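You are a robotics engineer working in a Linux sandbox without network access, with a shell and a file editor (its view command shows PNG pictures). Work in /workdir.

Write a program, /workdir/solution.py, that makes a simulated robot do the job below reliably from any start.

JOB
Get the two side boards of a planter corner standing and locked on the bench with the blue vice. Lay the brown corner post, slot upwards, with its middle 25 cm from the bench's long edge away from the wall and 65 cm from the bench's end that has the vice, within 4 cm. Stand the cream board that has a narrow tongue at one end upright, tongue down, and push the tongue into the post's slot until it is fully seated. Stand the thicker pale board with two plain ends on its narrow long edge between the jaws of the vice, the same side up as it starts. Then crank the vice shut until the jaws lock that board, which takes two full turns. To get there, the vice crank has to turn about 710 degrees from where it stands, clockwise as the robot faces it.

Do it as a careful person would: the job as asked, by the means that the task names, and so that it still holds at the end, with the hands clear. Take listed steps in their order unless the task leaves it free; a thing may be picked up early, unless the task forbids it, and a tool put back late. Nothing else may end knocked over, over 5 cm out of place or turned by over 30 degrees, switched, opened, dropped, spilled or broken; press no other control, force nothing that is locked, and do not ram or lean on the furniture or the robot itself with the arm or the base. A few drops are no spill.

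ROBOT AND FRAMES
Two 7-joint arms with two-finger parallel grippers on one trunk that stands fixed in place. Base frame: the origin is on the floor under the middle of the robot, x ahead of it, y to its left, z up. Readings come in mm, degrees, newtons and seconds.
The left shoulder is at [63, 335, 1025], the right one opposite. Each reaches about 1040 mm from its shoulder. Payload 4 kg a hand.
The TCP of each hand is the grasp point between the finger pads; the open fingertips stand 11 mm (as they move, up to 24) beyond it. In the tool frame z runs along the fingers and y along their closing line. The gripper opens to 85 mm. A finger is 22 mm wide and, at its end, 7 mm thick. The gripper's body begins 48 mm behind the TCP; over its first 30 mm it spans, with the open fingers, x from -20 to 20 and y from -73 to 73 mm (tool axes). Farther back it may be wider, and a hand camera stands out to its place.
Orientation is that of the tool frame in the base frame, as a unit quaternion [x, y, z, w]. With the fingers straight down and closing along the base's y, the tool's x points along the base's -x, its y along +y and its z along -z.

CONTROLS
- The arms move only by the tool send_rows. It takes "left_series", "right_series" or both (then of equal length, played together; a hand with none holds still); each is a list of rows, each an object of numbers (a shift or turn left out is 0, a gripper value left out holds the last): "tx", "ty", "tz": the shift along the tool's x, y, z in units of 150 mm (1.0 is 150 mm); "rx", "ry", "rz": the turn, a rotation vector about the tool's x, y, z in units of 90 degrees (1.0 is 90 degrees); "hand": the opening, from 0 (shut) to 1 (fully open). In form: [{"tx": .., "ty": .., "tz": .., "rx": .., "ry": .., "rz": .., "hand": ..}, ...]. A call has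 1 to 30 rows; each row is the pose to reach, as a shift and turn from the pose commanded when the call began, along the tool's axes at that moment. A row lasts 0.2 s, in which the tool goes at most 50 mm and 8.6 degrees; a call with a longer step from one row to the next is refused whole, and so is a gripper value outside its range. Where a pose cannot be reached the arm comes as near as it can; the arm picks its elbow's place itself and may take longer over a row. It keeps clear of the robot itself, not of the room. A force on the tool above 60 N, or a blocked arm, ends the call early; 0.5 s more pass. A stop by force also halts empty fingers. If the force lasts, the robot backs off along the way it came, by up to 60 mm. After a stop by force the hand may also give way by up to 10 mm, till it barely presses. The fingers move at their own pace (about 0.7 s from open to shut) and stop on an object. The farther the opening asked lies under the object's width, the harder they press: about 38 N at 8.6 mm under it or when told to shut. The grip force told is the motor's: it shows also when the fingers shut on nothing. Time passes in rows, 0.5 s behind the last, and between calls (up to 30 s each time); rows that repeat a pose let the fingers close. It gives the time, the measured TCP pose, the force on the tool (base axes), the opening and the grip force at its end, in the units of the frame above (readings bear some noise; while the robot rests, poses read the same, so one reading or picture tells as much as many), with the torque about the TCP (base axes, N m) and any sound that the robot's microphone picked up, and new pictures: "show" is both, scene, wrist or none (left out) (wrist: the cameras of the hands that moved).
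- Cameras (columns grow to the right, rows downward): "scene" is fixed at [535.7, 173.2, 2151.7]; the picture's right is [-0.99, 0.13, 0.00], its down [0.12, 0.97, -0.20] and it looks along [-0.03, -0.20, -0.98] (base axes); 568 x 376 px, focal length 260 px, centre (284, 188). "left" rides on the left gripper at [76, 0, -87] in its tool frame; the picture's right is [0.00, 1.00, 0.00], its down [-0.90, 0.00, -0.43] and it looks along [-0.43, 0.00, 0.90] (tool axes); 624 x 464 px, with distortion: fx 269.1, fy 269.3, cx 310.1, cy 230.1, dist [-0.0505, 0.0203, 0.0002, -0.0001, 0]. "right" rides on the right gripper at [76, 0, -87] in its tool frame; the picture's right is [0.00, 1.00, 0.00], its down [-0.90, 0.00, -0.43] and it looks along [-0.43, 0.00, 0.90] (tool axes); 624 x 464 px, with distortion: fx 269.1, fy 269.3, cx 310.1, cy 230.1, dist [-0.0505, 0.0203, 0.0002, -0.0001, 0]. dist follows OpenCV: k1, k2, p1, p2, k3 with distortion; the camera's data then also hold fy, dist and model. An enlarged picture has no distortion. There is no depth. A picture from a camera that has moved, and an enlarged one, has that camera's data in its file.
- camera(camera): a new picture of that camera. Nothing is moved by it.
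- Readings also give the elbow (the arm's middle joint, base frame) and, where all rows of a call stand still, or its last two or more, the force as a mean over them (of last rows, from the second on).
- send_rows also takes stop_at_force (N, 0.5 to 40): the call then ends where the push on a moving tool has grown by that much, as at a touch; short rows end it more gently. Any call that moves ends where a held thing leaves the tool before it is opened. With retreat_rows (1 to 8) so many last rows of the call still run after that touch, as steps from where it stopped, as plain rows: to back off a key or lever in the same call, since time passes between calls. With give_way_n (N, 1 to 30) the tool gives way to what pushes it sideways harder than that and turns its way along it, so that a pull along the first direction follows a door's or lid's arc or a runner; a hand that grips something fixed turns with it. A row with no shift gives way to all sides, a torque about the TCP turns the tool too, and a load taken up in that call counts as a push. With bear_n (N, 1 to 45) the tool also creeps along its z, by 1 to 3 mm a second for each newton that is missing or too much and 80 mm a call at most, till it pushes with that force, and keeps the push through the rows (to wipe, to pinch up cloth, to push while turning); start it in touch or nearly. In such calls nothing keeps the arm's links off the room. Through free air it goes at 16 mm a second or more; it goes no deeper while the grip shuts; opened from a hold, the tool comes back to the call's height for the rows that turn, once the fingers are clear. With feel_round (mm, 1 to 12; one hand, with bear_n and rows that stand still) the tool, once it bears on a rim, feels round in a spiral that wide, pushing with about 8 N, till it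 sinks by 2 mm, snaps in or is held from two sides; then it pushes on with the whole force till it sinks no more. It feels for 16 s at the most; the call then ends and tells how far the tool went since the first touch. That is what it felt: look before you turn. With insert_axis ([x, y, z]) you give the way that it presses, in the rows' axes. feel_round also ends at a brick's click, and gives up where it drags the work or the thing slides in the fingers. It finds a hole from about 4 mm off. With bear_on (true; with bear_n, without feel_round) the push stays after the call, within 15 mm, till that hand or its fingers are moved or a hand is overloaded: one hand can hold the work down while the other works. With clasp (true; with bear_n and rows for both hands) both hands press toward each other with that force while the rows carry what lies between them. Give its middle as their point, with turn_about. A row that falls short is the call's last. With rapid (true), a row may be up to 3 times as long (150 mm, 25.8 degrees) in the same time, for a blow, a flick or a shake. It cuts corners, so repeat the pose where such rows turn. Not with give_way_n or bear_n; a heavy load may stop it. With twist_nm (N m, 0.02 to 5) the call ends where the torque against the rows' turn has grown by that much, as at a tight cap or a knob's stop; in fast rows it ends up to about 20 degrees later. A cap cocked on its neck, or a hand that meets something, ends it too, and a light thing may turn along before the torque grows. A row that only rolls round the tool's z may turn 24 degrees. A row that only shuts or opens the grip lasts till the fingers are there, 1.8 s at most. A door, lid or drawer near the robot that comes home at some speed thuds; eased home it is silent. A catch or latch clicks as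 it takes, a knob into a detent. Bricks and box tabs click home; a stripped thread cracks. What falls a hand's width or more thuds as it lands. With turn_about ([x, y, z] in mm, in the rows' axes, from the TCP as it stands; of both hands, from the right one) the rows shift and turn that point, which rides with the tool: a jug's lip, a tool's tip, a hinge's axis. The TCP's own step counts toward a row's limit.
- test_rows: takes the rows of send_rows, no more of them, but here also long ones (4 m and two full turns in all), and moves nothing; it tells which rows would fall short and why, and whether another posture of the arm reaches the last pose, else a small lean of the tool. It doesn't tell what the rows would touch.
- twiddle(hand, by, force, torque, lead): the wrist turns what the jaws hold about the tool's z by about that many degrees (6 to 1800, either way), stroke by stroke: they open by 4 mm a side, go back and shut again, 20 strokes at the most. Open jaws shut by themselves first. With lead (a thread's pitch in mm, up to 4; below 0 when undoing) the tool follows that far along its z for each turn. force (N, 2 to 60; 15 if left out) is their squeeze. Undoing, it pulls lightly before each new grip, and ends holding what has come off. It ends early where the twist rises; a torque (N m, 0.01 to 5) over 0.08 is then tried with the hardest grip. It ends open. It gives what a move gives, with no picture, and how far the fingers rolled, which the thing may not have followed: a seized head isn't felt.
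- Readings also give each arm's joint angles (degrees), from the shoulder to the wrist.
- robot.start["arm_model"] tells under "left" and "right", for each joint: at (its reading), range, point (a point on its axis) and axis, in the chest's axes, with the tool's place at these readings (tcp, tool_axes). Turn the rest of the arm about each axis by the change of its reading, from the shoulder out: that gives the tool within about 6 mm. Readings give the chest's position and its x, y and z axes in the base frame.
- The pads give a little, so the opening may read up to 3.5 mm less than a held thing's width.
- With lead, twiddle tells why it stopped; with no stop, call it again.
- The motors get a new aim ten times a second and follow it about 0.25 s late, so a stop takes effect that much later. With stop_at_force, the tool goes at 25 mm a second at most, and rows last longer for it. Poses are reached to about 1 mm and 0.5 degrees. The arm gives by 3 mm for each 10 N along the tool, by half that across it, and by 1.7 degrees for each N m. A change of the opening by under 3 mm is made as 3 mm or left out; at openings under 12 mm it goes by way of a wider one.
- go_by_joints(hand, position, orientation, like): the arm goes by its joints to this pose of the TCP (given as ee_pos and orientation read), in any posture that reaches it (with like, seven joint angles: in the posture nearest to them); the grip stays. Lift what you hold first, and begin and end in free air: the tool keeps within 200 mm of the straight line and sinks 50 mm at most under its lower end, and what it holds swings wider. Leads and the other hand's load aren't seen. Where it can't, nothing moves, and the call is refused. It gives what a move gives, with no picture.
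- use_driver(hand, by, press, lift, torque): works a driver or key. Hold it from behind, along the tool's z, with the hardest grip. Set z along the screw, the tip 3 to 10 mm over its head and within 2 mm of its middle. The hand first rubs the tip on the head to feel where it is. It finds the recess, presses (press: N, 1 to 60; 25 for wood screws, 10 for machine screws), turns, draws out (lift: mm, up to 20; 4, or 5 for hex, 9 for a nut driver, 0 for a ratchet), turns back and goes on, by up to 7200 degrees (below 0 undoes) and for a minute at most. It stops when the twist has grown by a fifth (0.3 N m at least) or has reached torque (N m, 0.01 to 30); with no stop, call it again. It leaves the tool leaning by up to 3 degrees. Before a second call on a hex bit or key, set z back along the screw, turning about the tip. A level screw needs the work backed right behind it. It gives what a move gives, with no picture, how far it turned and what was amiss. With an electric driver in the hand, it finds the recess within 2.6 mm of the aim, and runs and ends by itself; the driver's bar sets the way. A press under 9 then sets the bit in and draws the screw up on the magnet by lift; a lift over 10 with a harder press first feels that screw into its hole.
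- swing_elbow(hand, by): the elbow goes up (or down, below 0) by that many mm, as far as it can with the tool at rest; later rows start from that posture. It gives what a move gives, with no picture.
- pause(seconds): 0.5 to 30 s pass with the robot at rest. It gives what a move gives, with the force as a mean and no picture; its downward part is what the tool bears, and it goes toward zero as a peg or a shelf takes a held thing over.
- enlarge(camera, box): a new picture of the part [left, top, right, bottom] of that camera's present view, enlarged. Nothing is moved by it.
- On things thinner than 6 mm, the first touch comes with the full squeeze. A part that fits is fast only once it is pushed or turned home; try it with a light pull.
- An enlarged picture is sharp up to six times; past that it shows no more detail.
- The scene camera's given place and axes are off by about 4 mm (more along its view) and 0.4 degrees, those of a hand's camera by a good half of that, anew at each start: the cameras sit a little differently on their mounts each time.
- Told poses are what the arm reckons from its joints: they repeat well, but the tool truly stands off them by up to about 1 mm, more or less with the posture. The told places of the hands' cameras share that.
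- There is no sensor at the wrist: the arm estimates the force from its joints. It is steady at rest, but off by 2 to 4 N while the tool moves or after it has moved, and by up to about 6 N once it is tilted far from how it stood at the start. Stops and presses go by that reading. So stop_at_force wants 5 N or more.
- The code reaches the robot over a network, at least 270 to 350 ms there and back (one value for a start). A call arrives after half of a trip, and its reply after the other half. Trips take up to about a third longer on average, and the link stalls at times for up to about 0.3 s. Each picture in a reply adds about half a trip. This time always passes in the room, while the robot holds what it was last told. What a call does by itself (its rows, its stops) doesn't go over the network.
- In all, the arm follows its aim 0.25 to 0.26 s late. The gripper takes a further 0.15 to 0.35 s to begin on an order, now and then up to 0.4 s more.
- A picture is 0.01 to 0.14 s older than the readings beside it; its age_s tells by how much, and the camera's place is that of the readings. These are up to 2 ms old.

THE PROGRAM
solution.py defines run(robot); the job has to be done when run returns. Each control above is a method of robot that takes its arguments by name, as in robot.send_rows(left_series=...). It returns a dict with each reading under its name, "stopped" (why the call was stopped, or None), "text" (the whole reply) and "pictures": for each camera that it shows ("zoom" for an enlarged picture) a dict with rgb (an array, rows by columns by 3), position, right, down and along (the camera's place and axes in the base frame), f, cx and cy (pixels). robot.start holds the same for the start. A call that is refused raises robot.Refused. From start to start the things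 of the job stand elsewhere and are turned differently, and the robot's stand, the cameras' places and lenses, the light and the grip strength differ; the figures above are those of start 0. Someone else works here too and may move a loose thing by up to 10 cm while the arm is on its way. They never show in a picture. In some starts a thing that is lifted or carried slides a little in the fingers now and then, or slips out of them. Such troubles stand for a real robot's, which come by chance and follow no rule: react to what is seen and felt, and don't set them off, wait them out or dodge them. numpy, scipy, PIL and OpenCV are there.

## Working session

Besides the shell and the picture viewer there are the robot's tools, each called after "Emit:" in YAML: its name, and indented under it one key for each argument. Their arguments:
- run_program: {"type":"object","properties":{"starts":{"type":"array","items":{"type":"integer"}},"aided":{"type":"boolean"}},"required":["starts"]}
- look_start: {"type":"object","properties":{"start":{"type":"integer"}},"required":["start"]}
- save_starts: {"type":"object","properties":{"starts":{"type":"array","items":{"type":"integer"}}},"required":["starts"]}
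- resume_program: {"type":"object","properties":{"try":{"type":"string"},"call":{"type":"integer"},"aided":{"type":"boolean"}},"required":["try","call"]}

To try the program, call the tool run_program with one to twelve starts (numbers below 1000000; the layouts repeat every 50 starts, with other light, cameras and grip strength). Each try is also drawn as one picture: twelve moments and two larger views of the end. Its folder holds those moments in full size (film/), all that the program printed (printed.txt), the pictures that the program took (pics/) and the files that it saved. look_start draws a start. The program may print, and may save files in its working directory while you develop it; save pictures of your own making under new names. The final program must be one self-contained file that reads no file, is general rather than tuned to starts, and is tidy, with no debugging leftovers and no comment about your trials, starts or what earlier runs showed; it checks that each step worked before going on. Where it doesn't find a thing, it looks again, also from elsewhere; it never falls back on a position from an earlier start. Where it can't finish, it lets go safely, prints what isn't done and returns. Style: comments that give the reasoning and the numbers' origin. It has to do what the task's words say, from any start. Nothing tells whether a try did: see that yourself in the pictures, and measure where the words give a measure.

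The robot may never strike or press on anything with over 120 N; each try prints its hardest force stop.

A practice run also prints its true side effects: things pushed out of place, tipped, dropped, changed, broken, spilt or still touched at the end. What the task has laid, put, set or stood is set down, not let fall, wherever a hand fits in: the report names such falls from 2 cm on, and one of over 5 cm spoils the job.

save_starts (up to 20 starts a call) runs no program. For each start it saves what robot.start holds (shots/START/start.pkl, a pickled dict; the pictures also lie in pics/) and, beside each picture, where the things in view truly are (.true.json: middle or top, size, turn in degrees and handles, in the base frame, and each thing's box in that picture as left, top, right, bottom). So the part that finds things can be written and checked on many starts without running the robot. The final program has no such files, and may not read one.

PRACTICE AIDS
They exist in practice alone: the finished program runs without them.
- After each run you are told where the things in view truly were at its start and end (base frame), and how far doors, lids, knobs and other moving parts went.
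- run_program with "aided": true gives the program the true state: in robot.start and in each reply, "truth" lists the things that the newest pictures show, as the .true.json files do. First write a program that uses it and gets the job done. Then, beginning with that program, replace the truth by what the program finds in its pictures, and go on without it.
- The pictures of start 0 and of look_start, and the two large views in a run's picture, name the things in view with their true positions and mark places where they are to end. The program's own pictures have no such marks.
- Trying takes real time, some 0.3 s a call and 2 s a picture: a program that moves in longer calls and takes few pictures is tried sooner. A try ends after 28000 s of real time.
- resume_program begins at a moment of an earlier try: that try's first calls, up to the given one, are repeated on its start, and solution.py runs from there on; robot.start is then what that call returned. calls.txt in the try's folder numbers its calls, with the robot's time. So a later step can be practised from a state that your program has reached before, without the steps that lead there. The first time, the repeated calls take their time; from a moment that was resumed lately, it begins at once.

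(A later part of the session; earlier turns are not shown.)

```bash
cd /workdir; cat src/p6_plan.py
```

```text
# ---------------------------------------------------------------------------- planning
# Costs rank the ways of doing a step: 1 is one clear drawback, such as a joint near its limit
# or a hand that passes close to something. What can't be done costs infinitely much.

POST_GOAL = (250.0, 650.0)      # from the bench's front edge and from its vice end
HOVER = 110.0                   # from here the camera shows most of a part, at 0.7 mm a pixel
DETOUR = 4.0                    # the cost of having to shift a part before it can be taken
# How deep a part sinks into its place, and how high over that place it is carried.
DEPTH = {BENCH: 0.0, POST: TONGUE_TIP - SHOULDER, VICE: VICE_TOP - VICE_BED}
HEADROOM = {BENCH: 30.0, POST: DEPTH[POST] + 45, VICE: DEPTH[VICE] + 30}


def shortfall(value, enough):
    return np.maximum(0, 1 - value / enough)


def room_cost(gap, least):
    return shortfall(gap, 25) if gap >= least else np.inf


def best_posture(arm, world, waypoints, postures=None):
    """The cost of following the waypoints, and the posture to begin in."""
    poses = through(waypoints, 50.0, 15.0)
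    tracks = arm.trace(arm.postures(waypoints[0]) if postures is None else postures, [waypoints[0], *poses])
    if not len(tracks):
        return np.inf, None
    # Drawbacks: limits, an elbow swung far out, and a straight wrist, whose rolls may flip.
    costs = (shortfall(arm.room(tracks).min(1), 20).sum(1) + np.abs(tracks[..., 2]).max(1) / 120
             + shortfall(np.abs(tracks[..., 5]).min(1), 20))
    for k in np.argsort(costs)[:4]:
        if world.distance(arm.spine(tracks[k]), [arm.column]).min() > LINK_RADIUS + 10:
            return costs[k], tracks[k, 0]
    return np.inf, None


@dataclass
class Grip:
    """A way to hold a part across its width. The poses are the tool's, in the part's frame."""
    entry: np.ndarray   # where the fingers shut
    drawn: np.ndarray   # where they then go, to tip the part square to the pads if it is not
    tool: np.ndarray    # while the part is held
    width: float        # between the pads when they first touch
    drags: bool         # too poor a hold to lift the part, which has to stay on the bench
    cost: float

    @property
    def opening(self):
        return min(OPEN, round(self.width) + 18)


Route = namedtuple("Route", "start hover grasp drawn lifted above release leave end")


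@dataclass
class Transfer:
    """A way to bring a part to a goal, where it rests on base."""
    arm: Chain
    part: Shape
    grip: Grip
    goal: np.ndarray
    base: Shape
    cost: float = 0.0
    lift: float = 0.0
    posture: np.ndarray = None

    def over(self, height):
        """The tool's pose with the part that high over its goal."""
        return shift(z=height) @ self.goal @ self.grip.tool

    def height(self):
        return self.arm.pose[2, 3] - self.over(0)[2, 3]

    def route(self, world):
        arm, grip = self.arm, self.grip
        grasp, drawn, release = world[self.part] @ grip.entry, world[self.part] @ grip.drawn, self.over(0)
        hover, leave = grasp @ shift(z=-HOVER), release @ shift(z=-HOVER)
        lifted = arm.in_reach(shift(z=self.lift) @ drawn) if self.lift else drawn
        above = self.over(0 if grip.drags else max(HEADROOM[self.base], lifted[2, 3] - release[2, 3]))
        return Route(arm.raised(hover), hover, grasp, drawn, lifted, above, release, leave, arm.raised(leave))

    def check(self, world, posture=None):
        """Choose the lowest lift that clears everything, and a posture; return what they cost.

        With a posture given, the hand already hovers over the part.
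        """
        part, hold = self.part, invert(self.grip.tool)
        done, claws = world.after(part, self.goal), fingers(self.grip.opening)

        def arm_cost():
            if posture is not None:
                return best_posture(self.arm, done, self.route(world)[1:], posture[None])[0]
            cost, self.posture = best_posture(self.arm, done, self.route(world))
            return cost

        def carries_clear():
            route = self.route(world)
            way = [route.lifted, *line(route.lifted, route.above, 25.0, 8.0)]
            ignore = [part, BENCH] if self.grip.drags else [part]
            least = min(12, world.gap(part, [world[part]], ignore) - 1) if self.grip.drags else 12
            return (world.gap(part, [pose @ hold for pose in way], ignore) > least
                    and world.gap(HAND, way, [part]) > 10 and world.gap(claws, way, [part, BENCH]) > 8)

        lifts = (0,) if self.grip.drags else (30, 60, 95, 135, 185, 260)
        self.lift = lifts[0]
        cost = arm_cost()
        if cost == np.inf:
            return cost
        route = self.route(world)
        for state, waypoints in ((world, route[:3]), (done, route[:-4:-1])):
            way = through(waypoints)[:-1]
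            if state.gap(HAND, way) < 5 or state.gap(claws, way, [part, self.base]) < 3:
                return np.inf
        for self.lift in lifts:
            if carries_clear():
                return (cost if self.lift == lifts[0] else arm_cost()) + self.lift / 300
        return np.inf


def square_hold(part, tilt, offset, depth):
    """The tool's pose with the fingertips' lowest corner that deep, the pads' middle at the offset."""
    tip, sine, cosine = fingertip(part.size[1]), np.sin(np.radians(tilt)), np.cos(np.radians(tilt))
    z = part.size[2] / 2 - depth + tip * cosine + 11 * abs(sine)
    return hand_pose(offset - (tip - 10) * sine, 0, z, 0, tilt)


@functools.lru_cache(maxsize=None)
def grips(part, base):
    """The ways to hold a part that is to be put on base."""
    length, width, height = part.size
    if base is POST:
        # Tilted toward the tongue, the hand ends up tilted the other way once the board stands,
        # with the camera below, where it sees tongue and slot. The mass centre is at -10.
        ways = itertools.product((0,), (25, 35, 45, 55), (-10, -45, -75), (24, 18))
    elif base is VICE:
        # The board stands 11 mm above the jaws; only the thin last 7 mm of a finger fit beside it.
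        ways = itertools.product((0, 180), (0, 15, -15, 30, -30, 45), (0,), (18,))
    else:
        ways = itertools.product((0, 180), (0, 15, -15, 30, -30, 45, 60, 70),
                                 (0, 30 - length / 2, 15 - length / 2), (min(34, height - 6), 20))
    found = {}
    for side, tilt, offset, depth in ways:
        tool = turn(z=side) @ square_hold(part, tilt, offset, depth)
        x, _, z = apply(invert(tool), (TONGUE_TIP + 20, 0, 0)) - CAMERA_PLACE
        if part.distance(invert(tool), HAND.skin).min() < 5 or (base is POST and x > 0.23 * z):
            continue        # the palm would touch, or the slot would lie beyond the picture's rim
        drags = base is BENCH and offset != 0
        cost = abs(tilt - 35 * (base is POST)) / 60 + abs(offset) / 100 + shortfall(depth, 34) + drags
        found.setdefault((side, tilt, offset), Grip(tool, tool, tool, width, drags, cost))
    return [*found.values(), *(leaning_grips(part) if (part, base) == (PLAIN, BENCH) else ())]


def leaning_grips(part):
    """For a board that lies crosswise and too far off, the hand leans over it from the side.

    The far pad takes the far top edge and the near fingertip the near face. Drawn toward the
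    robot, the board then rolls on its near bottom edge until it lies flat between the pads.
    """
    length, width, height = part.size
    for side, lean, tilt, offset in itertools.product((0, 180), (15, -15, 25, -25, 35, -35), (0, 25),
                                                      (0, 30 - length / 2)):
        far, depth = np.sign(lean) * width / 2, 20
        held = square_hold(part, tilt, offset, depth)
        sine, cosine = np.sin(np.radians(abs(lean))), np.cos(np.radians(lean))
        span = (width + (depth - 4) * sine) / cosine
        # The far pad keeps its place on the edge while the fingers shut, and grow 4 mm longer.
        opened = shift(y=-np.sign(lean) * (span - width) / 2) @ held
        entry, drawn = (turn(z=side) @ edge @ turn(x=lean) @ invert(edge) @ tool for edge, tool in
                        ((shift(0, far, height / 2), opened), (shift(0, -far, -height / 2), held)))
        cost = 2.5 + abs(lean) / 15 + tilt / 60 + abs(offset) / 100 + (offset != 0)
        yield Grip(entry, drawn, turn(z=side) @ held, span, offset != 0, cost)


def hand_room(world, grip, tool, *touched):
    """What it costs that other things are near the hand while it is round a part."""
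    return (room_cost(world.gap(HAND, [tool], touched[:1]), 8)
            + room_cost(world.gap(fingers(grip.opening), [tool], touched), 3))


def plan_transfer(world, arms, part, goals, base, banned=(), below=np.inf):
    """The cheapest transfer to one of the goals, given as (pose, cost); None if there is none."""
    options = []
    for arm, grip in itertools.product(arms, grips(part, base)):
        grasp = world[part] @ grip.entry
        if not arm.reaches(grasp) or (room := hand_room(world, grip, grasp, part, BENCH)) == np.inf:
            continue
        for goal, cost in goals:
            release = goal @ grip.tool
            stretches = np.array([arm.stretch(grasp), arm.stretch(release)])
            cost += (grip.cost + room + shortfall(WRIST_REACH - stretches, 70).sum()
                     + abs(wrap(heading(release[:, 1]) - heading(grasp[:, 1]))) / 300)
            if stretches[1] < WRIST_REACH - 6 and not any(
                    arm is other and max(apart(grasp, a) + apart(release, b)) < 10 for other, a, b in banned):
                options.append(Transfer(arm, part, grip, goal, base, cost))
    best = None
    for option in sorted(options, key=lambda option: option.cost)[:100]:
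        if option.cost + 0.4 >= below:
            break
        if option.arm.reaches(option.over(0)):
            option.cost += hand_room(world, option.grip, option.over(0), part, base)
            option.cost += option.check(world) if option.cost < below else 0
            if option.cost < below:
                best, below = option, option.cost
    return best


def in_slot(post, side=90):
    """The tongued board with its shoulders on the post."""
    return post @ shift(z=POST.size[2] / 2) @ turn(z=side) @ turn(y=90) @ shift(x=-SHOULDER)


def in_vice(vice, side=90):
    return vice @ shift(z=VICE_BED + PLAIN.size[2] / 2) @ turn(z=side)


def plan_tongued(world, arms, banned=()):
    goals = [(in_slot(world[POST], side), 0) for side in (90, -90)]
    return plan_transfer(world, arms, TONGUED, goals, POST, banned)


def plan_plain(world, arms, banned=()):
    goals = [(in_vice(world[VICE], side), 0) for side in (90, -90)]
    return plan_transfer(world, arms, PLAIN, goals, VICE, banned)


def slot_cost(world, arms):
    """How well any arm could work at the slot, whatever way the tongued board came there."""
    costs = []
    for arm, side, grip in itertools.product(arms, (90, -90), grips(TONGUED, POST)[:6:3]):
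        release = in_slot(world[POST], side) @ grip.tool
        if arm.reaches(release):
            route = [shift(z=HEADROOM[POST]) @ release, release, release @ shift(z=-HOVER)]
            costs.append(best_posture(arm, world, route)[0])
    return min(costs, default=np.inf)


def plan_post(world, arms, banned=()):
    """The post's turn is free. It is chosen so that the boards can follow, if possible at once."""
    options = []
    for yaw in range(0, 180, 15):
        goal = world[BENCH] @ shift(*POST_GOAL, POST.size[2] / 2) @ turn(z=yaw)
        laid = world.after(POST, goal)
        cost = room_cost(world.gap(POST, [goal], [POST, BENCH]) - 8, 4)
        if cost < np.inf:
            options.append((cost, slot_cost(laid, arms), laid))
    best, below = None, np.inf
    for cost, at_slot, laid in sorted(options, key=lambda option: option[0] + option[1]):
        goals = [(laid[POST] @ turn(z=side), cost) for side in (0, 180)]
        if post := plan_transfer(world, arms, POST, goals, BENCH, banned, below - at_slot - 0.5):
            tongued = plan_tongued(laid, arms)
            post.cost += tongued.cost if tongued else at_slot + DETOUR
            if post.cost < below and not plan_plain(laid.after(TONGUED, in_slot(laid[POST])), arms):
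                post.cost += DETOUR
            if post.cost < below:
                best, below = post, post.cost
    return best


def plan_aside(world, arms, part, next_plan, banned=()):
    """Bring a part to a free place, off the post's goal, from which next_plan(world) succeeds.

    Failing that, to any free place clearly nearer to the robot.
    """
    bench, start = world[BENCH], world[part]
    centre = apply(bench, [(*POST_GOAL, 30)])
    holds = [(arm, grip) for arm, grip in itertools.product(arms, grips(part, BENCH))
             if arm.reaches(grasp := start @ grip.entry) and hand_room(world, grip, grasp, part, BENCH) < np.inf]
    if not holds:
        return None
    lifts = any(not grip.drags for _, grip in holds)

    def awkwardness(pose):
        """How far beyond easy reach a part lies; a hand can tilt along it, so that way is cheap.

        The tongued board is taken from behind, so its tongue should point away from the arm.
        """
        x, y, _ = apply(invert(pose), [arm.shoulder for arm in arms]).T
        far = np.maximum(0, np.hypot(np.maximum(np.abs(x) - 130, 0), y) - 600) / 80
        askew = np.maximum(0, np.abs(heading((-x, y))) - 45) / 45
        return (far + askew * (part is TONGUED)).min()

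    goals = []
    step = 45 if lifts else 25
    for i, j, yaw in itertools.product(range(-9, 10), range(-9, 10), range(-180, 180, 20)):
        goal = shift(i * step, j * step) @ start @ turn(z=yaw)
        cost = np.hypot(i, j) * step / 400 + abs(yaw) / 300
        if (abs(yaw) <= 90 or part is TONGUED) and cost > 0.1:
            goals.append((goal, cost + awkwardness(goal)))
    ends = np.outer((-0.5, 0.5), (part.size[0], 0, 0))
    fallback, tried = None, []
    queue = [(cost, k, 0) for k, (_, cost) in enumerate(goals)]
    heapq.heapify(queue)
    while queue and len(tried) < 60:
        cost, k, judged = heapq.heappop(queue)
        goal = goals[k][0]
        if not judged:
            if apply(invert(bench) @ goal, ends)[:, 0].min() > 25:
                # The post, 155 mm to its corners, should be free to lie any way round.
                cost += 0 if part is POST else 6 * shortfall(part.distance(goal, centre)[0], 185)
                gap = world.gap(part, [goal], [part, BENCH])
                if gap > 20:
                    heapq.heappush(queue, (cost + 2 * shortfall(gap, 55), k, 1))
            continue
        if (any(np.less(apart(goal, other), (2.5 * step, 15)).all() for other in tried)
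                or all(arm.stretch(goal @ grip.tool) > WRIST_REACH - 6 for arm, grip in holds)):
            continue
        tried.append(goal)
        useful = next_plan(world.after(part, goal))
        if useful or (not fallback and awkwardness(goal) < awkwardness(start) - 0.5):
            ways = [(goal @ turn(z=side), cost) for side in ((0,) if part is TONGUED else (0, 180))]
            plan = plan_transfer(world, arms, part, ways, BENCH, banned)
            if plan and useful:
                return plan
            fallback = fallback or plan
    return fallback


def post_is_laid(world):
    """The job allows 40 mm; the bench's edges are known to within 10."""
    return np.hypot(*(invert(world[BENCH]) @ world[POST])[:2, 3] - POST_GOAL) < 25


def tongue_is_seated(world):
    return any(np.less(apart(world[TONGUED], in_slot(world[POST], side)), (5, 5)).all() for side in (90, -90))


def plain_is_in_vice(world):
    across, along, up = (invert(world[VICE]) @ world[PLAIN])[:3, 3] - (0, 0, VICE_BED + PLAIN.size[2] / 2)
    return abs(across) < 15 and abs(along) < 40 and abs(up) < 5


def plan_next(world, arms, banned=()):
    """The next transfer in the job's order, or one that makes way for it; None if there is none."""
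    def aside(part, next_plan):
        return plan_aside(world, arms, part, next_plan, banned)

    def tongued(state):
        return plan_tongued(state, arms, banned)

    def plain(state):
        return plan_plain(state, arms, banned)

    def plain_later(state):
        return plain(state.after(TONGUED, in_slot(state[POST])))

    def plain_alone(state):
        return plain(state.after(POST, shift(z=-1000)))

    if not post_is_laid(world):
        # A board far off has to be dragged nearer, which is easiest before the post lies there.
        if not plain_alone(world) and (plan := aside(PLAIN, plain_alone)):
            return plan
        if plan := plan_post(world, arms, banned):
            return plan
        centre = apply(world[BENCH], [(*POST_GOAL, 30)])
        for part, next_plan in ((PLAIN, plain_alone), (TONGUED, bool)):
            in_the_way = (part.distance(world[part], centre)[0] < 170
                          or part.distance(world[part], apply(world[POST], POST.skin)).min() < 45)
            if in_the_way and (plan := aside(part, next_plan)):
                return plan
        return aside(POST, lambda state: plan_post(state, arms, banned))
    if not tongue_is_seated(world):
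        if not plain_is_in_vice(world) and not plain_later(world) and (plan := aside(PLAIN, plain_later)):
            return plan
        if plan := tongued(world) or aside(TONGUED, tongued):
            return plan
        plan = plan_post(world, arms, banned)
        return plan if plan and tongued(world.after(POST, plan.goal)) else None
    return plain(world) or aside(PLAIN, plain)


@dataclass
class Cranking:
    """A way to hold the crank's handle. The handle spins on its pin, so the hand keeps its turn."""
    arm: Chain
    tool: np.ndarray    # the tool's pose in the handle's frame
    cost: float
    posture: np.ndarray = None

    def at(self, world, angle):
        return handle_pose(world[VICE], angle) @ self.tool


def plan_cranking(world, arms, first, last, banned=()):
    options = []
    for roll, lean, side in itertools.product(range(-80, 81, 20), (10, 25, 40, 55), (0, 180)):
        # The hand leans back from the vice, or its body would meet the hub at the circle's bottom.
        tool = turn(x=roll) @ hand_pose(-5, 0, 0, 0, lean) @ turn(z=side)
        circle = [handle_pose(world[VICE], angle) @ tool for angle in range(0, 360, 20)]
        cost = (room_cost(world.gap(HAND, circle), 10) + room_cost(world.gap(fingers(OPEN), circle), 5)
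                + abs(lean - 25) / 40 + abs(roll) / 120 + side / 400)
        options += [Cranking(arm, tool, cost) for arm in arms
                    if not any(arm is other.arm and np.allclose(tool, other.tool) for other in banned)]
    best, below = None, np.inf
    for option in sorted(options, key=lambda option: option.cost):
        if option.cost + 0.3 >= below:
            break
        circle = [option.at(world, angle) for angle in np.arange(first, last + 30, 20)]
        hover, leave = (option.at(world, angle) @ shift(z=-HOVER) for angle in (first, last))
        route = [option.arm.raised(hover), hover, *circle, leave, option.arm.raised(leave)]
        cost, option.posture = best_posture(option.arm, world, route)
        if option.cost + cost < below and world.gap(HAND, through(route[:3]) + through(route[-3:])) > 10:
            best, below = option, option.cost + cost
    return best
```

```bash
cd /workdir; cat src/p7_survey.py src/p8_job.py
```

```text
# ---------------------------------------------------------------------------- looking

def on_bench(part, pose):
    return pose[2, 3] < BENCH_Z + part.size[2] / 2 + 5


class Workplace:
    """The robot's two arms and what they know of the bench."""

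    def __init__(self, robot):
        self.robot = robot
        self.arms = [Arm(robot, "left"), Arm(robot, "right")]
        self.facing = 0.0               # the way across the bench, once that is known
        self.scene_error = np.zeros(3)
        self.world = None
        self.crank = None

    def park(self, arm):
        """Swing an arm out along the bench's edge, clear of the other arm and the scene camera."""
        yaw = np.clip(self.facing + 90 * np.sign(arm.shoulder[1]), -130, 130)
        yaw = np.sign(arm.shoulder[1]) * max(90, abs(yaw))
        arm.travel(shift(*arm.shoulder[:2]) @ turn(z=yaw) @ hand_pose(340, 0, TRAVEL_Z, 0, 0))

    def send_out(self, arm, pose, posture=None):
        for other in self.arms:
            if other is not arm:
                self.park(other)
        arm.travel(pose, posture)

    def scene(self):
        for arm in self.arms:
            self.park(arm)
        view = View(self.robot.camera(camera="scene")["pictures"]["scene"])
        view.move(-self.scene_error)
        return view

    def views_of(self, point):
        """Hand camera views of a point: by the nearer arm first, then from elsewhere."""
        near, far = sorted(self.arms, key=lambda arm: np.linalg.norm(point - arm.shoulder))
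        for arm, aside, back in ((near, 0, 60), (near, 15, 180), (far, 0, 60)):
            self.send_out(arm, arm.viewpoint(point, aside, back))
            yield arm.look()

    def find_vice_roughly(self):
        """In the first picture, else with the arms out of the way, else with the hand cameras."""
        def views():
            yield View(self.robot.start["pictures"]["scene"])
            yield self.scene()
            for y in (-450, 0, 450):
                yield next(self.views_of(np.array([600, y, BENCH_Z])))

        grid = Grid(shift(z=BENCH_Z), 0, 1000, -900, 900, 7.0)
        for view in views():
            if fit := find_vice(view, grid):
                return fit.pose
        raise Trouble("the vice is nowhere to be seen")

    def survey(self):
        """Find the vice, the bench's edges, the three parts and the room between the rest."""
        vice = self.find_vice_roughly()
        self.facing = heading(vice[:, 0])
        scene = self.scene()
        views = []
        for view in self.views_of(apply(vice, (-60, 60, 0))):
            views.append(view)
            if fit := find_vice(view, Grid(vice, -300, 300, -300, 300, 5.0)):
                break
        else:
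            raise Trouble("the hand cameras do not find the vice")
        vice = fit.pose
        # The scene camera is off by up to 15 mm on the bench; the vice shows by how much.
        seen = fit_edges(scene, VICE, vice, level(20, 2))
        if seen.support > 0.6:
            self.scene_error += place_of(seen.pose) - place_of(vice)
            scene.move(place_of(vice) - place_of(seen.pose))

        # The vice is bolted on square and flush with the front edge; the end is searched widely.
        bench = vice @ shift(VICE_BASE[0], -200)
        support = 0
        for view, spans in ((scene, (30, 90, 0, 0, 0, 3)), (views[-1], (10, 90, 0, 0, 0, 0.2))):
            fit = fit_edges(view, BENCH, bench, spans, [(VICE, vice)], pivot=vice)
            if fit.support > 0.5:
                bench, support = fit.pose, fit.support
        if not support:
            raise Trouble("the bench's edges are not to be seen")

        self.crank = find_crank([scene, *views], vice)
        self.world = World(Clutter(bench), {BENCH: bench, VICE: vice, CRANK_SWEEP: vice,
                                            **{arm.column: shift(*arm.shoulder) for arm in self.arms}})
        for part in NAMES:
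            self.search(part, scene, views)
        for view in (scene, *views):
            self.world.clutter.carve(view, self.world.around())

    def spot(self, part, view, near=None):
        """Look for a lying part in a view: within 20 cm of a pose, or all over the bench."""
        bench = self.world[BENCH]
        if near is None:
            grid = Grid(bench, -150, BENCH_DEPTH, 0, 1700, 6.0)
        else:
            grid = Grid(shift(*near[:2, 3], BENCH_Z), -330, 330, -330, 330, 5.0)
        fit = find_part(view, part, bench, grid, self.world.around(part))
        return fit.pose if fit else None

    def track(self, part, view, distance=12, angle=5):
        """Correct a part's pose by a hand camera's view; False if it is not within those spans."""
        pose = self.world[part]
        fit = fit_edges(view, part, pose, level(distance, angle), self.world.around(part))
        # Only a part on the bench can be shifted lengthwise, which its ends alone would show.
        if fit.support < 0.55 or (fit.ends < 0.45 and on_bench(part, pose)):
            return False
        self.world.poses[part] = fit.pose
        return True

    def search(self, part, scene, views):
        """Find a part where it should be, or else anywhere, and make sure of it from close by."""
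        def hints():
            yield self.spot(part, scene)
            for along in (450, 800, 1150):
                for view in self.views_of(apply(self.world[BENCH], (280, along, 0))):
                    yield self.spot(part, view)

        last = self.world.poses.get(part)
        if last is not None and not on_bench(part, last):
            if any(self.track(part, view) for view in self.views_of(place_of(last))):
                return
        self.world.poses.pop(part, None)
        for hint in hints():
            for view in () if hint is None else self.views_of(place_of(hint)):
                views.append(view)
                if (pose := self.spot(part, view, hint)) is not None:
                    self.world.poses[part] = pose
                    return
        raise Trouble(f"the {NAMES[part]} is nowhere to be seen")

    def review(self, doubted):
        """Check in a scene picture that the loose parts lie where they did; else find them anew."""
        scene = self.scene()
        for part in NAMES:
            pose = self.world[part]
            if part not in doubted and on_bench(part, pose):
                seen = self.spot(part, scene, pose)
                if (seen is None or apart(seen, pose)[0] > 20
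                        or abs(wrap(heading(seen[:, 0]) - heading(pose[:, 0]), 180)) > 8):
                    doubted = [*doubted, part]
            if part in doubted:
                self.search(part, scene, [])


# ---------------------------------------------------------------------------- the job

ROUNDS = 16
NEAR = 65.0         # from here the open fingers are just clear of a part, and take a last look
SHUT_TURN = 710.0   # of the crank, as the job says
LOCKED = 27.0       # N along the handle's way; turning it freely takes half of that at most


class Moved(Trouble):
    """A part is not where it was thought to be. The plan was not at fault."""


class Job(Workplace):

    def __init__(self, robot):
        super().__init__(robot)
        self.turned = 0.0
        self.locked = False

    def follow(self, part, view, distance, angle):
        if not self.track(part, view, distance, angle):
            raise Moved(f"the {NAMES[part]} is not where it was")

    def take(self, plan):
        """Come down to the part in two stages, with a look after each, and shut the fingers."""
        arm, part, grip = plan.arm, plan.part, plan.grip

        def short_of_grasp(*distances):
            return [self.world[part] @ grip.entry @ shift(z=-distance) for distance in distances]

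        self.send_out(arm, plan.route(self.world).start, plan.posture)
        if arm.feel(*short_of_grasp(HOVER)):
            raise Trouble(f"the hand met something on its way to the {NAMES[part]}")
        self.follow(part, arm.look(), 12, 5)
        if plan.check(self.world, arm.joints) == np.inf or not arm.can_follow(plan.route(self.world)[1:-1]):
            raise Trouble(f"the {arm.side} arm can't make that way with the {NAMES[part]}")
        arm.set_fingers(grip.opening)
        if arm.feel(*short_of_grasp(HOVER, NEAR)):
            raise Trouble(f"the hand met something over the {NAMES[part]}")
        self.follow(part, arm.look(), 4, 2)
        if arm.feel(*short_of_grasp(NEAR, 0)):
            raise Trouble(f"the fingers did not get round the {NAMES[part]}")
        arm.set_fingers(0)
        if grip.drawn is not grip.entry:
            arm.send(line(arm.ordered, plan.route(self.world).drawn, 6.0), arm.ordered)
        if not self.holds(plan):
            raise Trouble(f"the fingers shut to {arm.opening:.0f} mm on the {NAMES[part]}")
        if plan.base is POST:
            # While the part still lies level on the bench, one look tells the hold exactly.
            fit = fit_edges(arm.look(), part, self.world[part], level(5, 2), self.world.around(part))
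            plan.grip = replace(grip, tool=invert(fit.pose) @ arm.pose)
            self.world.poses[part] = fit.pose

    @staticmethod
    def holds(plan):
        """The pads give by up to 3.5 mm."""
        return abs(plan.arm.opening - plan.part.size[1]) < 5

    def see_held(self, plan):
        """A part can slide and tip between the pads: look how it sits now, and return the view."""
        arm, part = plan.arm, plan.part
        view = arm.look()
        pose = arm.pose @ invert(plan.grip.tool)
        pivot = shift(*place_of(arm.pose) - place_of(pose)) @ pose
        fit = fit_edges(view, part, pose, (15, 0, 15, 0, 12, 0), self.world.around(part), pivot)
        if not self.holds(plan) or fit.support < 0.5:
            raise Trouble(f"the {NAMES[part]} does not sit in the hand as it should")
        plan.grip = replace(plan.grip, tool=invert(fit.pose) @ arm.pose)
        return view

    def see_slot(self, plan, view):
        """Measure the slot in the same picture as the tongue, so that the camera's errors cancel."""
        before = self.world[POST]
        others = [*self.world.around(TONGUED, POST), (TONGUED, plan.arm.pose @ invert(plan.grip.tool))]
        fit = fit_edges(view, SLOT, before, level(8, 3), others)
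        if fit.support < 0.6:
            raise Moved("the slot is not to be seen under the tongue")
        self.world.poses[POST] = fit.pose
        plan.goal = fit.pose @ invert(before) @ plan.goal

    @staticmethod
    def set_down(plan):
        """Lower the part until it bears. One that has tipped in the fingers levels itself then."""
        arm = plan.arm
        arm.move(plan.over(HEADROOM[plan.base]))
        if not arm.feel(plan.over(-30)) or plan.height() > 22:
            raise Trouble(f"the {NAMES[plan.part]} does not go down into its place")

    def seat(self, plan):
        """Line the tongue up just over the slot and push it home. If it lands on the rim, try beside."""
        arm, rim = plan.arm, DEPTH[POST] + 8
        self.see_held(plan)
        arm.move(plan.over(plan.height()), plan.over(HEADROOM[POST]))
        for beside in ((0, 0), (0, BEVEL), (0, -BEVEL), (BEVEL, 0), (-BEVEL, 0)):
            for _ in range(3):
                arm.feel(plan.over(rim))
                self.see_slot(plan, self.see_held(plan))
                if apart(arm.pose, plan.over(plan.height()))[0] < 1.5:
                    break
            seated = plan.goal @ shift(0, *beside) @ plan.grip.tool
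            way = [shift(z=rim - 3) @ seated, shift(z=-25) @ seated]
            # The tongue may catch on its bevel or rub, so push until that gains no more. The
            # board would slide through the fingers at about 0.7 of their squeeze.
            for _ in range(5):
                before = plan.height()
                arm.feel(*way, force=max(10, arm.squeeze / 2), step=3.0)
                if before - plan.height() < 1 or plan.height() < -2:
                    break
                way = way[-1:]
            if not self.holds(plan):
                break
            if plan.height() < 2.5:
                return
            arm.move(shift(z=rim - plan.height()) @ arm.pose, step=8)
        raise Trouble("the tongue does not go down into the slot")

    def let_go(self, plan):
        """Open the fingers no wider than there is room for, and draw them off."""
        arm = plan.arm
        self.world.poses[plan.part] = plan.goal
        arm.relax()
        arm.set_fingers(plan.part.size[1] + 6 if plan.base is VICE else plan.grip.opening)
        arm.move(arm.pose @ shift(z=-HOVER), step=15)
        arm.set_fingers(OPEN)

    def transfer(self, plan):
        arm, part = plan.arm, plan.part
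        self.take(plan)
        route = plan.route(self.world)
        if plan.grip.drags:
            arm.move(route.above, step=15)
        else:
            try:
                arm.move(route.lifted, step=15)
                arm.move(route.above)
                self.seat(plan) if plan.base is POST else self.set_down(plan)
            except Trouble:
                if self.holds(plan):
                    self.put_back(plan)
                raise
        self.let_go(plan)
        self.follow(part, arm.look(), 25, 10)

    def put_back(self, plan):
        """Carry the part back the way it came, and set it down."""
        home = replace(plan, goal=self.world[plan.part], base=BENCH)
        route = plan.route(self.world)
        nearer_goal = apart(plan.arm.pose, route.above)[0] < apart(plan.arm.pose, route.lifted)[0]
        plan.arm.move(*([route.above, route.lifted] if nearer_goal else [route.lifted]))
        self.set_down(home)
        self.let_go(home)

    def back_off(self, arm):
        """After a failed step: open, leave along the fingers, and rise."""
        if arm.pose[2, 3] < TRAVEL_Z - 10:
            arm.relax()
            if arm.squeeze > 10:
                arm.set_fingers(max(arm.opening + 15, 60))
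            arm.go(arm.in_reach(arm.pose @ shift(z=-NEAR)), step=15)
            arm.rise()
        arm.set_fingers(OPEN)

    def crank_angle(self, plan, expected):
        """The crank's angle by the hand that holds it, counting the turns as expected."""
        _, y, z = place_of(invert(self.world[VICE]) @ plan.arm.pose @ invert(plan.tool))
        return expected + wrap(np.degrees(np.arctan2(-y, z - CRANK_Z)) - expected)

    def take_handle(self, plan):
        arm, world = plan.arm, self.world
        hover = plan.at(world, self.crank) @ shift(z=-HOVER)
        self.send_out(arm, arm.raised(hover), plan.posture)
        arm.move(hover)
        angle = find_crank([arm.look()], world[VICE])
        if angle is None or abs(wrap(angle - self.crank)) > 20:
            raise Trouble("the crank's handle is not to be seen under the hand")
        self.crank += wrap(angle - self.crank)
        grasp = plan.at(world, self.crank)
        circle = [plan.at(world, self.crank + more) for more in range(0, 361, 45)]
        if not arm.can_follow(circle):
            raise Trouble(f"the {arm.side} arm can't go round with the crank")
        arm.move(grasp @ shift(z=-NEAR))
        if arm.feel(grasp):
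            raise Trouble("the fingers did not get round the crank's handle")
        idle = arm.force
        arm.set_fingers(0)
        if abs(arm.opening - HANDLE_WIDTH) > 5:
            raise Trouble(f"the fingers shut to {arm.opening:.0f} mm on the crank's handle")
        return idle

    def shut_vice(self, plan):
        """Lead the handle round: briskly at first, then in small steps until it goes hard."""
        arm, world = plan.arm, self.world
        idle = self.take_handle(plan)
        led = self.crank = self.crank_angle(plan, self.crank)

        def lead_on(by):
            angles = np.linspace(led, led + by, int(abs(by) // 8) + 2)[1:]
            arm.send([plan.at(world, angle) for angle in angles], plan.at(world, led))
            now = self.crank_angle(plan, led + by)
            self.turned, self.crank = self.turned + now - self.crank, now
            if arm.stopped or abs(arm.opening - HANDLE_WIDTH) > 5:
                raise Trouble(f"the hand lost the crank after {self.turned:.0f} degrees")
            onward = place_of(plan.at(world, now + 1)) - place_of(plan.at(world, now - 1))
            return led + by, (idle - arm.force) @ onward / np.linalg.norm(onward)

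        # The force grows by 3 N a degree once the jaws meet the board.
        hard = False
        while not hard and self.turned < SHUT_TURN + 40:
            before = self.turned
            led, resistance = lead_on(np.clip(SHUT_TURN - 12 - self.turned, 3, 90))
            hard = resistance > LOCKED or (resistance > 20 and self.turned - before < 0.5)
        self.locked = hard and self.turned > SHUT_TURN - 25
        arm.relax()
        arm.set_fingers(OPEN)
        arm.move(arm.pose @ shift(z=-HOVER), step=20)
        if not self.locked:
            raise Trouble(f"the vice has not locked after {self.turned:.0f} degrees")

    def undone(self):
        world = self.world
        steps = {"lay the post": world and POST in world.poses and post_is_laid(world),
                 "seat the tongued board": world and TONGUED in world.poses and tongue_is_seated(world),
                 "stand the plain board in the vice": world and PLAIN in world.poses and plain_is_in_vice(world),
                 "lock the vice": self.locked}
        return [step for step, done in steps.items() if not done]

    def work(self):
        """Look, plan one step and do it, until nothing is left. A plan that fails is not used again."""
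        self.survey()
        banned, banned_holds = [], []
        for _ in range(ROUNDS):
            if not (undone := self.undone()):
                return
            cranking = undone == ["lock the vice"]
            if cranking:
                last = self.crank + SHUT_TURN - self.turned
                plan = plan_cranking(self.world, self.arms, self.crank, last, banned_holds)
            else:
                plan = plan_next(self.world, self.arms, banned)
            if plan is None:
                raise Trouble(f"no way is left to {undone[0]}")
            doubted = []
            try:
                self.shut_vice(plan) if cranking else self.transfer(plan)
            except Trouble as trouble:
                print(f"Trying again: {trouble}.")
                if cranking:
                    banned_holds.append(plan)
                else:
                    doubted = [plan.part, plan.base]
                    if not isinstance(trouble, Moved):
                        banned.append((plan.arm, self.world[plan.part] @ plan.grip.entry, plan.over(0)))
                self.back_off(plan.arm)
            self.review(doubted)


def run(robot):
    job = Job(robot)
    try:
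        job.work()
    except (Trouble, robot.Refused) as trouble:
        print(f"Giving up: {trouble}.")
        for arm in job.arms:
            job.back_off(arm)
    undone = job.undone()
    print(f"Not done: {', '.join(undone)}." if undone else "The job is done.")
```

```bash
cd /workdir; cat dev/r2.py dev/viz.py dev/lg.sh dev/mk.sh dev/build.sh; ls dev runs
```

```text
# ======================= development hooks (not part of the final program)
import pickle, time, sys
np.set_printoptions(suppress=True, precision=1, linewidth=200)
_TN = {POST: 'mortised post', TONGUED: 'tenoned rail', PLAIN: 'door rail'}
_KEY = {BENCH: 'bench', VICE: 'vice', CRANK_SWEEP: 'sweep', POST: 'post', PLAIN: 'plain', TONGUED: 'tongued', SLOT: 'slot', FINGERTIPS: 'tips', PALM: 'palm'}
_log = open('log.txt', 'w'); _S = dict(truth={}, n=0, t=0, calls=0); _fits = []
def L(*a): print('%5.0f c%d' % (_S['t'], _S['calls']), *a, file=_log, flush=True)
def _say(t):
    if t is None: return '-'
    if isinstance(t, Cranking): return 'crank %s %.1f %s' % (t.arm.side, t.cost, t.tool[:3, 2].round(2).tolist())
    g = t.grip.entry; tilt = np.degrees(np.arctan2(g[0, 2], -g[2, 2])); lean = np.degrees(np.arcsin(g[2, 1]))
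    return '%s%s%s%.1f t%d x%d%s%s h%d' % (NAMES[t.part][:2], {BENCH: 'b', POST: 'S', VICE: 'V'}[t.base], t.arm.side[0].upper(), t.cost, round(tilt), g[0, 3], ' l%d' % round(lean) if abs(lean) > 1 else '', ' drag' if t.grip.drags else '', t.lift)
def _held(rep, h):
    if rep[h + '_gripper_force'] < 10 and not rep['stopped']: return ''
    T = shift(*rep[h + '_ee_pos']); T[:3, :3] = Rotation.from_quat(rep[h + '_orientation']).as_matrix()
    ts = [t for t in rep.get('truth', []) if t['name'] in _TN.values()]
    if not ts: return ''
    t = min(ts, key=lambda t: np.linalg.norm(t['centre'] - place_of(T)))
    return 'HELD %s %s z%d t%s' % (t['name'][:3], apply(invert(T), t['centre']).round().astype(int), t['centre'][2], t.get('tilt'))
class _Spy:
    def __init__(s, r): s.r = r; s.start = r.start; s.Refused = r.Refused; s.note(r.start)
    def note(s, rep):
        for t in rep.get('truth', []): _S['truth'][t['name']] = t
        _S['t'] = rep.get('time_s', _S['t'])
    def __getattr__(s, name):
        def call(**k):
            try: rep = getattr(s.r, name)(**k)
            except s.Refused as e: L('REFUSED', name, e); raise
            _S['calls'] += 1; s.note(rep)
            if name == 'camera': _S['pic'] = rep['pictures'][k['camera']]; _S['n'] += 1
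            if name == 'send_rows':
                h = 'left' if 'left_series' in k else 'right'; rows = k[h + '_series']
                L(' ', h[0], len(rows), {a: b for a, b in k.items() if 'series' not in a and a != 'insert_axis'} or '', rows[0] if 'hand' in rows[0] else '', np.array(rep[h + '_ee_pos']), 'F', np.array(rep[h + '_ft_force']), 'w', rep[h + '_gripper_width'], rep[h + '_gripper_force'], _held(rep, h), rep['stopped'] or '', *[(a, b) for a, b in rep.items() if 'sound' in a or 'hear' in a or 'felt' in a])
            if name == 'go_by_joints': L('  joints', k['hand'][0], np.array(rep[k['hand'] + '_ee_pos']), rep['stopped'] or '') if rep['stopped'] else 0
            if name == 'test_rows' and any('short' in a for a in rep): L('test', rep['text'][:300])
            return rep
        return call
_view_init = View.__init__
def _init(s, picture, correction=np.eye(4), blinds=()):
    _view_init(s, picture, correction, blinds); s.n = _S['n']; s.args = (picture, correction, [p for _, p in blinds][:1], _S.get('opening'))
View.__init__ = _init
_look = Arm.look
def _l(s):
    _S['opening'] = s.opening; v = _look(s); _S['tool'] = s.pose
    return v
Arm.look = _l
_fit_edges = fit_edges
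def _err(shape, pose):
    t = _S['truth'].get(_TN.get(POST if shape is SLOT else shape))
    if not t: return ''
    return 'err %s yaw %.1f tilt %s/%.1f' % (place_of(pose) - t['centre'], wrap(heading(pose[:, 1]) - 90 - t['yaw'], 180), t.get('tilt'), np.degrees(np.arccos(min(1, abs(pose[2, 2])))))
_views = {}
def fit_edges(view, shape, pose, spans, others=(), pivot=None):
    f = _fit_edges(view, shape, pose, spans, others, pivot); who = sys._getframe(1).f_code.co_name
    if shape is not FINGERTIPS:
        _views[view.n] = (view.args, view.pose)
        _fits.append(dict(n=view.n, who=who, shape=_KEY[shape], pose=pose, spans=spans, others=[(_KEY[s], p) for s, p in others], pivot=pivot, out=f.pose, support=f.support, ends=f.ends, truth=dict(_S['truth'])))
    if who not in ('find_part', 'look', '<listcomp>'):
        L('fit', view.n, who, _KEY[shape], 'sup %.2f ends %.2f' % (f.support, f.ends), 'by', place_of(invert(pose) @ f.pose), turn_of(invert(pose) @ f.pose), _err(shape, f.pose))
    return f
_spot = Workplace.spot
def _sp(s, part, view, near=None):
    f = _spot(s, part, view, near); _views[view.n] = (view.args, view.pose)
    g = [e for e in _fits if f is not None and e['out'] is f]
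    _fits.append(dict(n=view.n, who='spot', shape=_KEY[part], pose=near, others=[(_KEY[a], p) for a, p in s.world.around(part)], bench=s.world[BENCH], out=f, truth=dict(_S['truth'])))
    L('spot', view.n, _KEY[part], *(['sup %.2f ends %.2f' % (g[0]['support'], g[0]['ends']), _err(part, f)] if f is not None else ['NONE']))
    return f
Workplace.spot = _sp
_worlds = []
def _wrap(name):
    inner = globals()[name]
    def f(world, *a):
        t = time.time(); p = inner(world, *a); L('PLAN', _say(p), '%.0fs' % (time.time() - t)); _S.setdefault('plans', []).append(_say(p))
        _worlds.append(dict(poses={_KEY[k]: v for k, v in world.poses.items() if k in _KEY}, solid=np.packbits(world.clutter.solid), shape=world.clutter.solid.shape))
        return p
    globals()[name] = f
_wrap('plan_next'); _wrap('plan_cranking')
_print = print
def print(*a, **k):
    _print(*a, **k)
    if not k: L('##', *a)
_run = run
def run(robot):
    t = time.time()
    try: _run(_Spy(robot))
    finally:
        _print(' | '.join(_S.get('plans', [])), 'sim %.0f s, %d calls, %d pics' % (_S['t'], _S['calls'], _S['n']))
        pickle.dump(dict(views=_views, fits=_fits, worlds=_worlds, start={k: v for k, v in robot.start.items() if k != 'pictures'}), open('dump.pkl', 'wb'))
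from sol import *
import pickle,time
from lay import truth
np.set_printoptions(suppress=True,precision=1,linewidth=200)
def start(s): return pickle.load(open(f'/workdir/shots/{s}/start.pkl','rb'))
def true_vice(T): return shift(*T['vice crank']['pivot'][:2],850)@turn(z=heading(T['vice crank']['axis']))@shift(146)
TN={POST:'mortised post',TONGUED:'tenoned rail',PLAIN:'door rail'}
def true_pose(T,sh): t=T[TN[sh]]; return shift(*t['centre'][:2],850+sh.size[2]/2)@turn(z=t['yaw'])
def overlay(pic,view,items,size=400,pad=15):
    P=np.vstack([view.project(apply(p,sh.marks)) for sh,p,_ in items]).clip(0,view.extent); lo=P.min(0)-pad; hi=P.max(0)+pad; k=size/(hi-lo).max(); c=(lo+hi)/2
    M=np.array([[k,0,size/2-k*c[0]],[0,k,size/2-k*c[1]]]); im=cv2.warpAffine(pic['rgb'],M,(size,size),flags=cv2.INTER_CUBIC)
    for sh,p,col in items:
        pts=apply(p,sh.marks); ok=~sh.hides(p,view.eye,pts,-.4)&view.sees(pts)
        for q in view.project(pts[ok])@M[:,:2].T+M[:,2]: cv2.circle(im,tuple(np.int32(q*16)),12,col,-1,cv2.LINE_AA,4)
    return im
def tile(ims,cols,out='/workdir/view/a.png'):
    ims=list(ims)
    while len(ims)%cols: ims.append(0*ims[0])
    cv2.imwrite(out,np.vstack([np.hstack(ims[i:i+cols]) for i in range(0,len(ims),cols)])[:,:,::-1])
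def tool_of(d,c):
    tool=shift(*d[c+'_ee_pos']); tool[:3,:3]=Rotation.from_quat(d[c+'_orientation']).as_matrix(); return tool
def true_bench(T): return true_vice(T)@shift(-131,-220)
KEYS={'bench':BENCH,'vice':VICE,'sweep':CRANK_SWEEP,'post':POST,'plain':PLAIN,'tongued':TONGUED}
def load_survey(path):
    d=pickle.load(open(path+'/survey.pkl','rb')); poses={KEYS[k]:v for k,v in d['poses'].items()}; views=[]
    for e in d['views']:
        v=View.__new__(View); v.__dict__.update(e); v.colour=np.float32(v.colour); v.blinds=[(s,p) for p in e['blinds'] for s in (PALM,fingers(85))]; views.append(v)
    w=World(Clutter(poses[BENCH]),poses)
    return w,views
def draw_world(w,k=3,extra=()):
    c=w.clutter; h=(c.solid*np.arange(1,c.solid.shape[2]+1)).max(2)
    im=cv2.applyColorMap(np.uint8(h*9),cv2.COLORMAP_JET)[:,:,::-1].copy(); im[h==0]=255
    im=cv2.resize(im,None,fx=k,fy=k,interpolation=cv2.INTER_NEAREST)
    for sh,p in [*w.around(),*extra]:
        for q in c.grid.indices(apply(p,sh.skin)).T: cv2.circle(im,(int((q[1]+.5)*k),int((q[0]+.5)*k)),0,(0,0,0) if (sh,) and not any(p is e[1] for e in extra) else (255,0,255),1)
    q=c.grid.indices(apply(w[BENCH],[(250,650,0)])).T[0]; cv2.circle(im,(int(q[1]*k),int(q[0]*k)),4,(0,160,0),1)
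    return im[::-1,::-1].copy()
def rgb_of(v):
    l,r,y=np.moveaxis(v.colour,2,0); g=l-(r-y)/3; return np.uint8(np.clip(np.exp(np.dstack([g+r,g,g-y]))-8,0,255))
def hand_view(d,c):
    p=d['pictures'][c]; v=View(p); tool=tool_of(d,c)
    f=fit_edges(v,FINGERTIPS,tool,(7,7,7,0,0,0),pivot=tool)
    return View(p,shift(*(place_of(tool)-place_of(f.pose))@v.pose[:3,:3]),[(PALM,tool),(fingers(85),tool)]),(invert(tool)@f.pose)[:3,3]
_CL=None
def true_world(s):
    global _CL
    d=start(s); T=truth(s); arms=[Chain(d,'left'),Chain(d,'right')]; arms[0].side='L'; arms[1].side='R'; B=true_bench(T); V=true_vice(T)
    c=Clutter(B); x,y=c.grid.x,c.grid.y; c.solid=np.zeros((*x.shape,39),bool)
    for box,h in [((400,560,790,935),26),((270,520,1050,1270),20),((575,750,410,750),26),((330,690,55,315),1),((751,999,-200,2000),26)]: c.solid[within(x,y,box),:h]=True
    return World(c,{BENCH:B,VICE:V,CRANK_SWEEP:V,**{a.column:shift(*a.shoulder) for a in arms},**{sh:true_pose(T,sh) for sh in NAMES}}),arms
def say(t,w=None):
    if t is None: return '-'
    g=t.grip.entry; tilt=np.degrees(np.arctan2(g[0,2],-g[2,2])); lean=np.degrees(np.arcsin(g[2,1]))
    return '%s%s%s%.1f t%d%s%s h%d'%(NAMES[t.part][:2],{BENCH:'b',POST:'S',VICE:'V'}[t.base],t.arm.side[0].upper(),t.cost,round(tilt),' l%d'%round(lean) if abs(lean)>1 else '',' drag' if t.grip.drags else '',t.lift)
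import sys,collections
class Why:
    "count the lines at which planner functions return inf"
    def __enter__(s):
        s.c=collections.Counter()
        def prof(f,ev,arg):
            if ev=='return' and f.f_code.co_filename.endswith('sol.py') and f.f_code.co_name in('check','best_posture','trace','room_cost'):
                n=f.f_code.co_name
                if n=='trace':
                    if not len(arg):
                        L=f.f_locals; k=arg.shape[1]/len(L['poses']); m=L.get('moved'); j=tuple(sorted(set(L['self'].room(m).argmin(1)[L['self'].room(m).min(1)<=3]+1))) if m is not None and len(m) else 'ik'
                        s.c['trace%.1f:%s'%(k,''.join(map(str,j)))]+=1
                    return
                v=arg[0] if isinstance(arg,tuple) else arg
                s.c[n+(':%d'%(f.f_back.f_lineno if n=='room_cost' else f.f_lineno) if v==np.inf else ' ok')]+=1
        sys.setprofile(prof); return s
    def __exit__(s,*a): sys.setprofile(None); print(dict(s.c.most_common(12)))
KEYS.update(slot=SLOT,tips=FINGERTIPS,palm=PALM)
import glob as _g
class Dump:
        if not path.startswith('/'): path=sorted(_g.glob('/workdir/runs/'+path+'*'))[-1]
        s.path=path; s.__dict__.update(pickle.load(open(path+'/dump.pkl','rb')))
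    def view(s,n):
        (pic,cor,tool,opening),pose=s.views[n]
        v=View(pic,cor,[(PALM,tool[0]),(fingers(round(min(opening,85))),tool[0])] if tool else [])
        v.pose=pose; v.eye=place_of(pose); v.pic=pic; v.tool=tool[0] if tool else None; return v
    def of(s,n,who=None): return [f for f in s.fits if f['n']==n and (f['who']==who if who else f['who'] not in('find_part','<listcomp>'))]
    def draw(s,n,items=None,k=1):
        v=s.view(n); im=cv2.resize(v.pic['rgb'],None,fx=k,fy=k,interpolation=cv2.INTER_CUBIC)
        if items is None: items=[(KEYS[f['shape']],f['out'],c) for f,c in zip(s.of(n)[::-1],[(255,0,0),(0,0,255),(0,200,0),(255,0,255)]) if f['out'] is not None]
        for sh,p,col in items:
            pts=apply(p,sh.marks); ok=~sh.hides(p,v.eye,pts,-.4)&v.sees(pts)
            for q in (v.project(pts[ok])+.5)*k-.5: cv2.circle(im,tuple(np.int32(q*16)),14,col,-1,cv2.LINE_AA,4)
        cv2.putText(im,str(n),(4,14),0,.5,(255,0,255),1)
        return im
    def world(s,k):
        e=s.worlds[k]; poses={KEYS[a]:b for a,b in e['poses'].items()}; arms=[Chain(s.start,'left'),Chain(s.start,'right')]; arms[0].side='L'; arms[1].side='R'
        c=Clutter(poses[BENCH]); c.solid=np.unpackbits(e['solid'])[:np.prod(e['shape'])].reshape(e['shape'])>0
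        return World(c,{**poses,**{a.column:shift(*a.shoulder) for a in arms}}),arms
def pad(im,h=464,w=624):
    k=min(h/im.shape[0],w/im.shape[1]); im=cv2.resize(im,None,fx=k,fy=k,interpolation=cv2.INTER_AREA) if abs(k-1)>1e-3 else im
    o=np.zeros((h,w,3),np.uint8); o[:im.shape[0],:im.shape[1]]=im[:h,:w]; return o
#!/bin/sh
# lg.sh run [from-call to-call] : short log, or full log between calls
d=$(ls -d /workdir/runs/$1* | tail -1)
if [ -z "$2" ]; then grep -v "^.\{6,11\}   [lr] " $d/log.txt | grep -v "find_vice\| survey \| spot " | cut -c1-165
else awk -v a=$2 -v b=$3 '{c=substr($2,2)+0; if(c>=a&&c<=b) print}' $d/log.txt | sed "s/the force on the tool changed by as much as was asked; the commanded pose now lies on the row's line, as far along as the tool got/TOUCH/; s/{'stop_at_force': 10}/feel/" | cut -c1-200; fi
#!/bin/sh
# development build: program + hooks
cd /workdir; sh dev/build.sh; cat dev/sol.py dev/r2.py > solution.py; python3 -m py_compile solution.py; rm -rf __pycache__
#!/bin/sh
cd /workdir/src; cat p*.py > ../dev/sol.py
dev:
build.sh
c1.py
camchk.py
e1.py
e2.py
e3.py
e4.py
e5.py
e6.py
e7.py
e8.py
k1.py
lay.py
lg.sh
m1.py
m2.py
m3.py
mk.sh
ortho.py
ov.py
par.sh
r1.py
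r2.py
sheet.py
show.py
slides.py
sol.py
t1.py
t10.py
t11.py
t12.py
t13.py
t14.py
t15.py
t15b.py
t16.py
t17.py
t18.py
t19.py
t2.py
t3.py
t4.py
t5.py
t6.py
t7.py
t8.py
t9.py
t_vice.py
viz.py
xlib.py

runs:
002_start1
004_start0
005_start0
006_start0
007_start0
008_start0
009_start0
010_start0
011_start0
012_start0
012_start13
013_start0
013_start13
013_start31
014_start0
015_start0
015_start1
016_start1
016_start2
016_start4
016_start5
016_start6
016_start7
017_start2
018_start2
018_start3
018_start4
018_start5
018_start6
018_start7
019_start7
020_start2
020_start3
020_start6
020_start7
020_start8
020_start9
```

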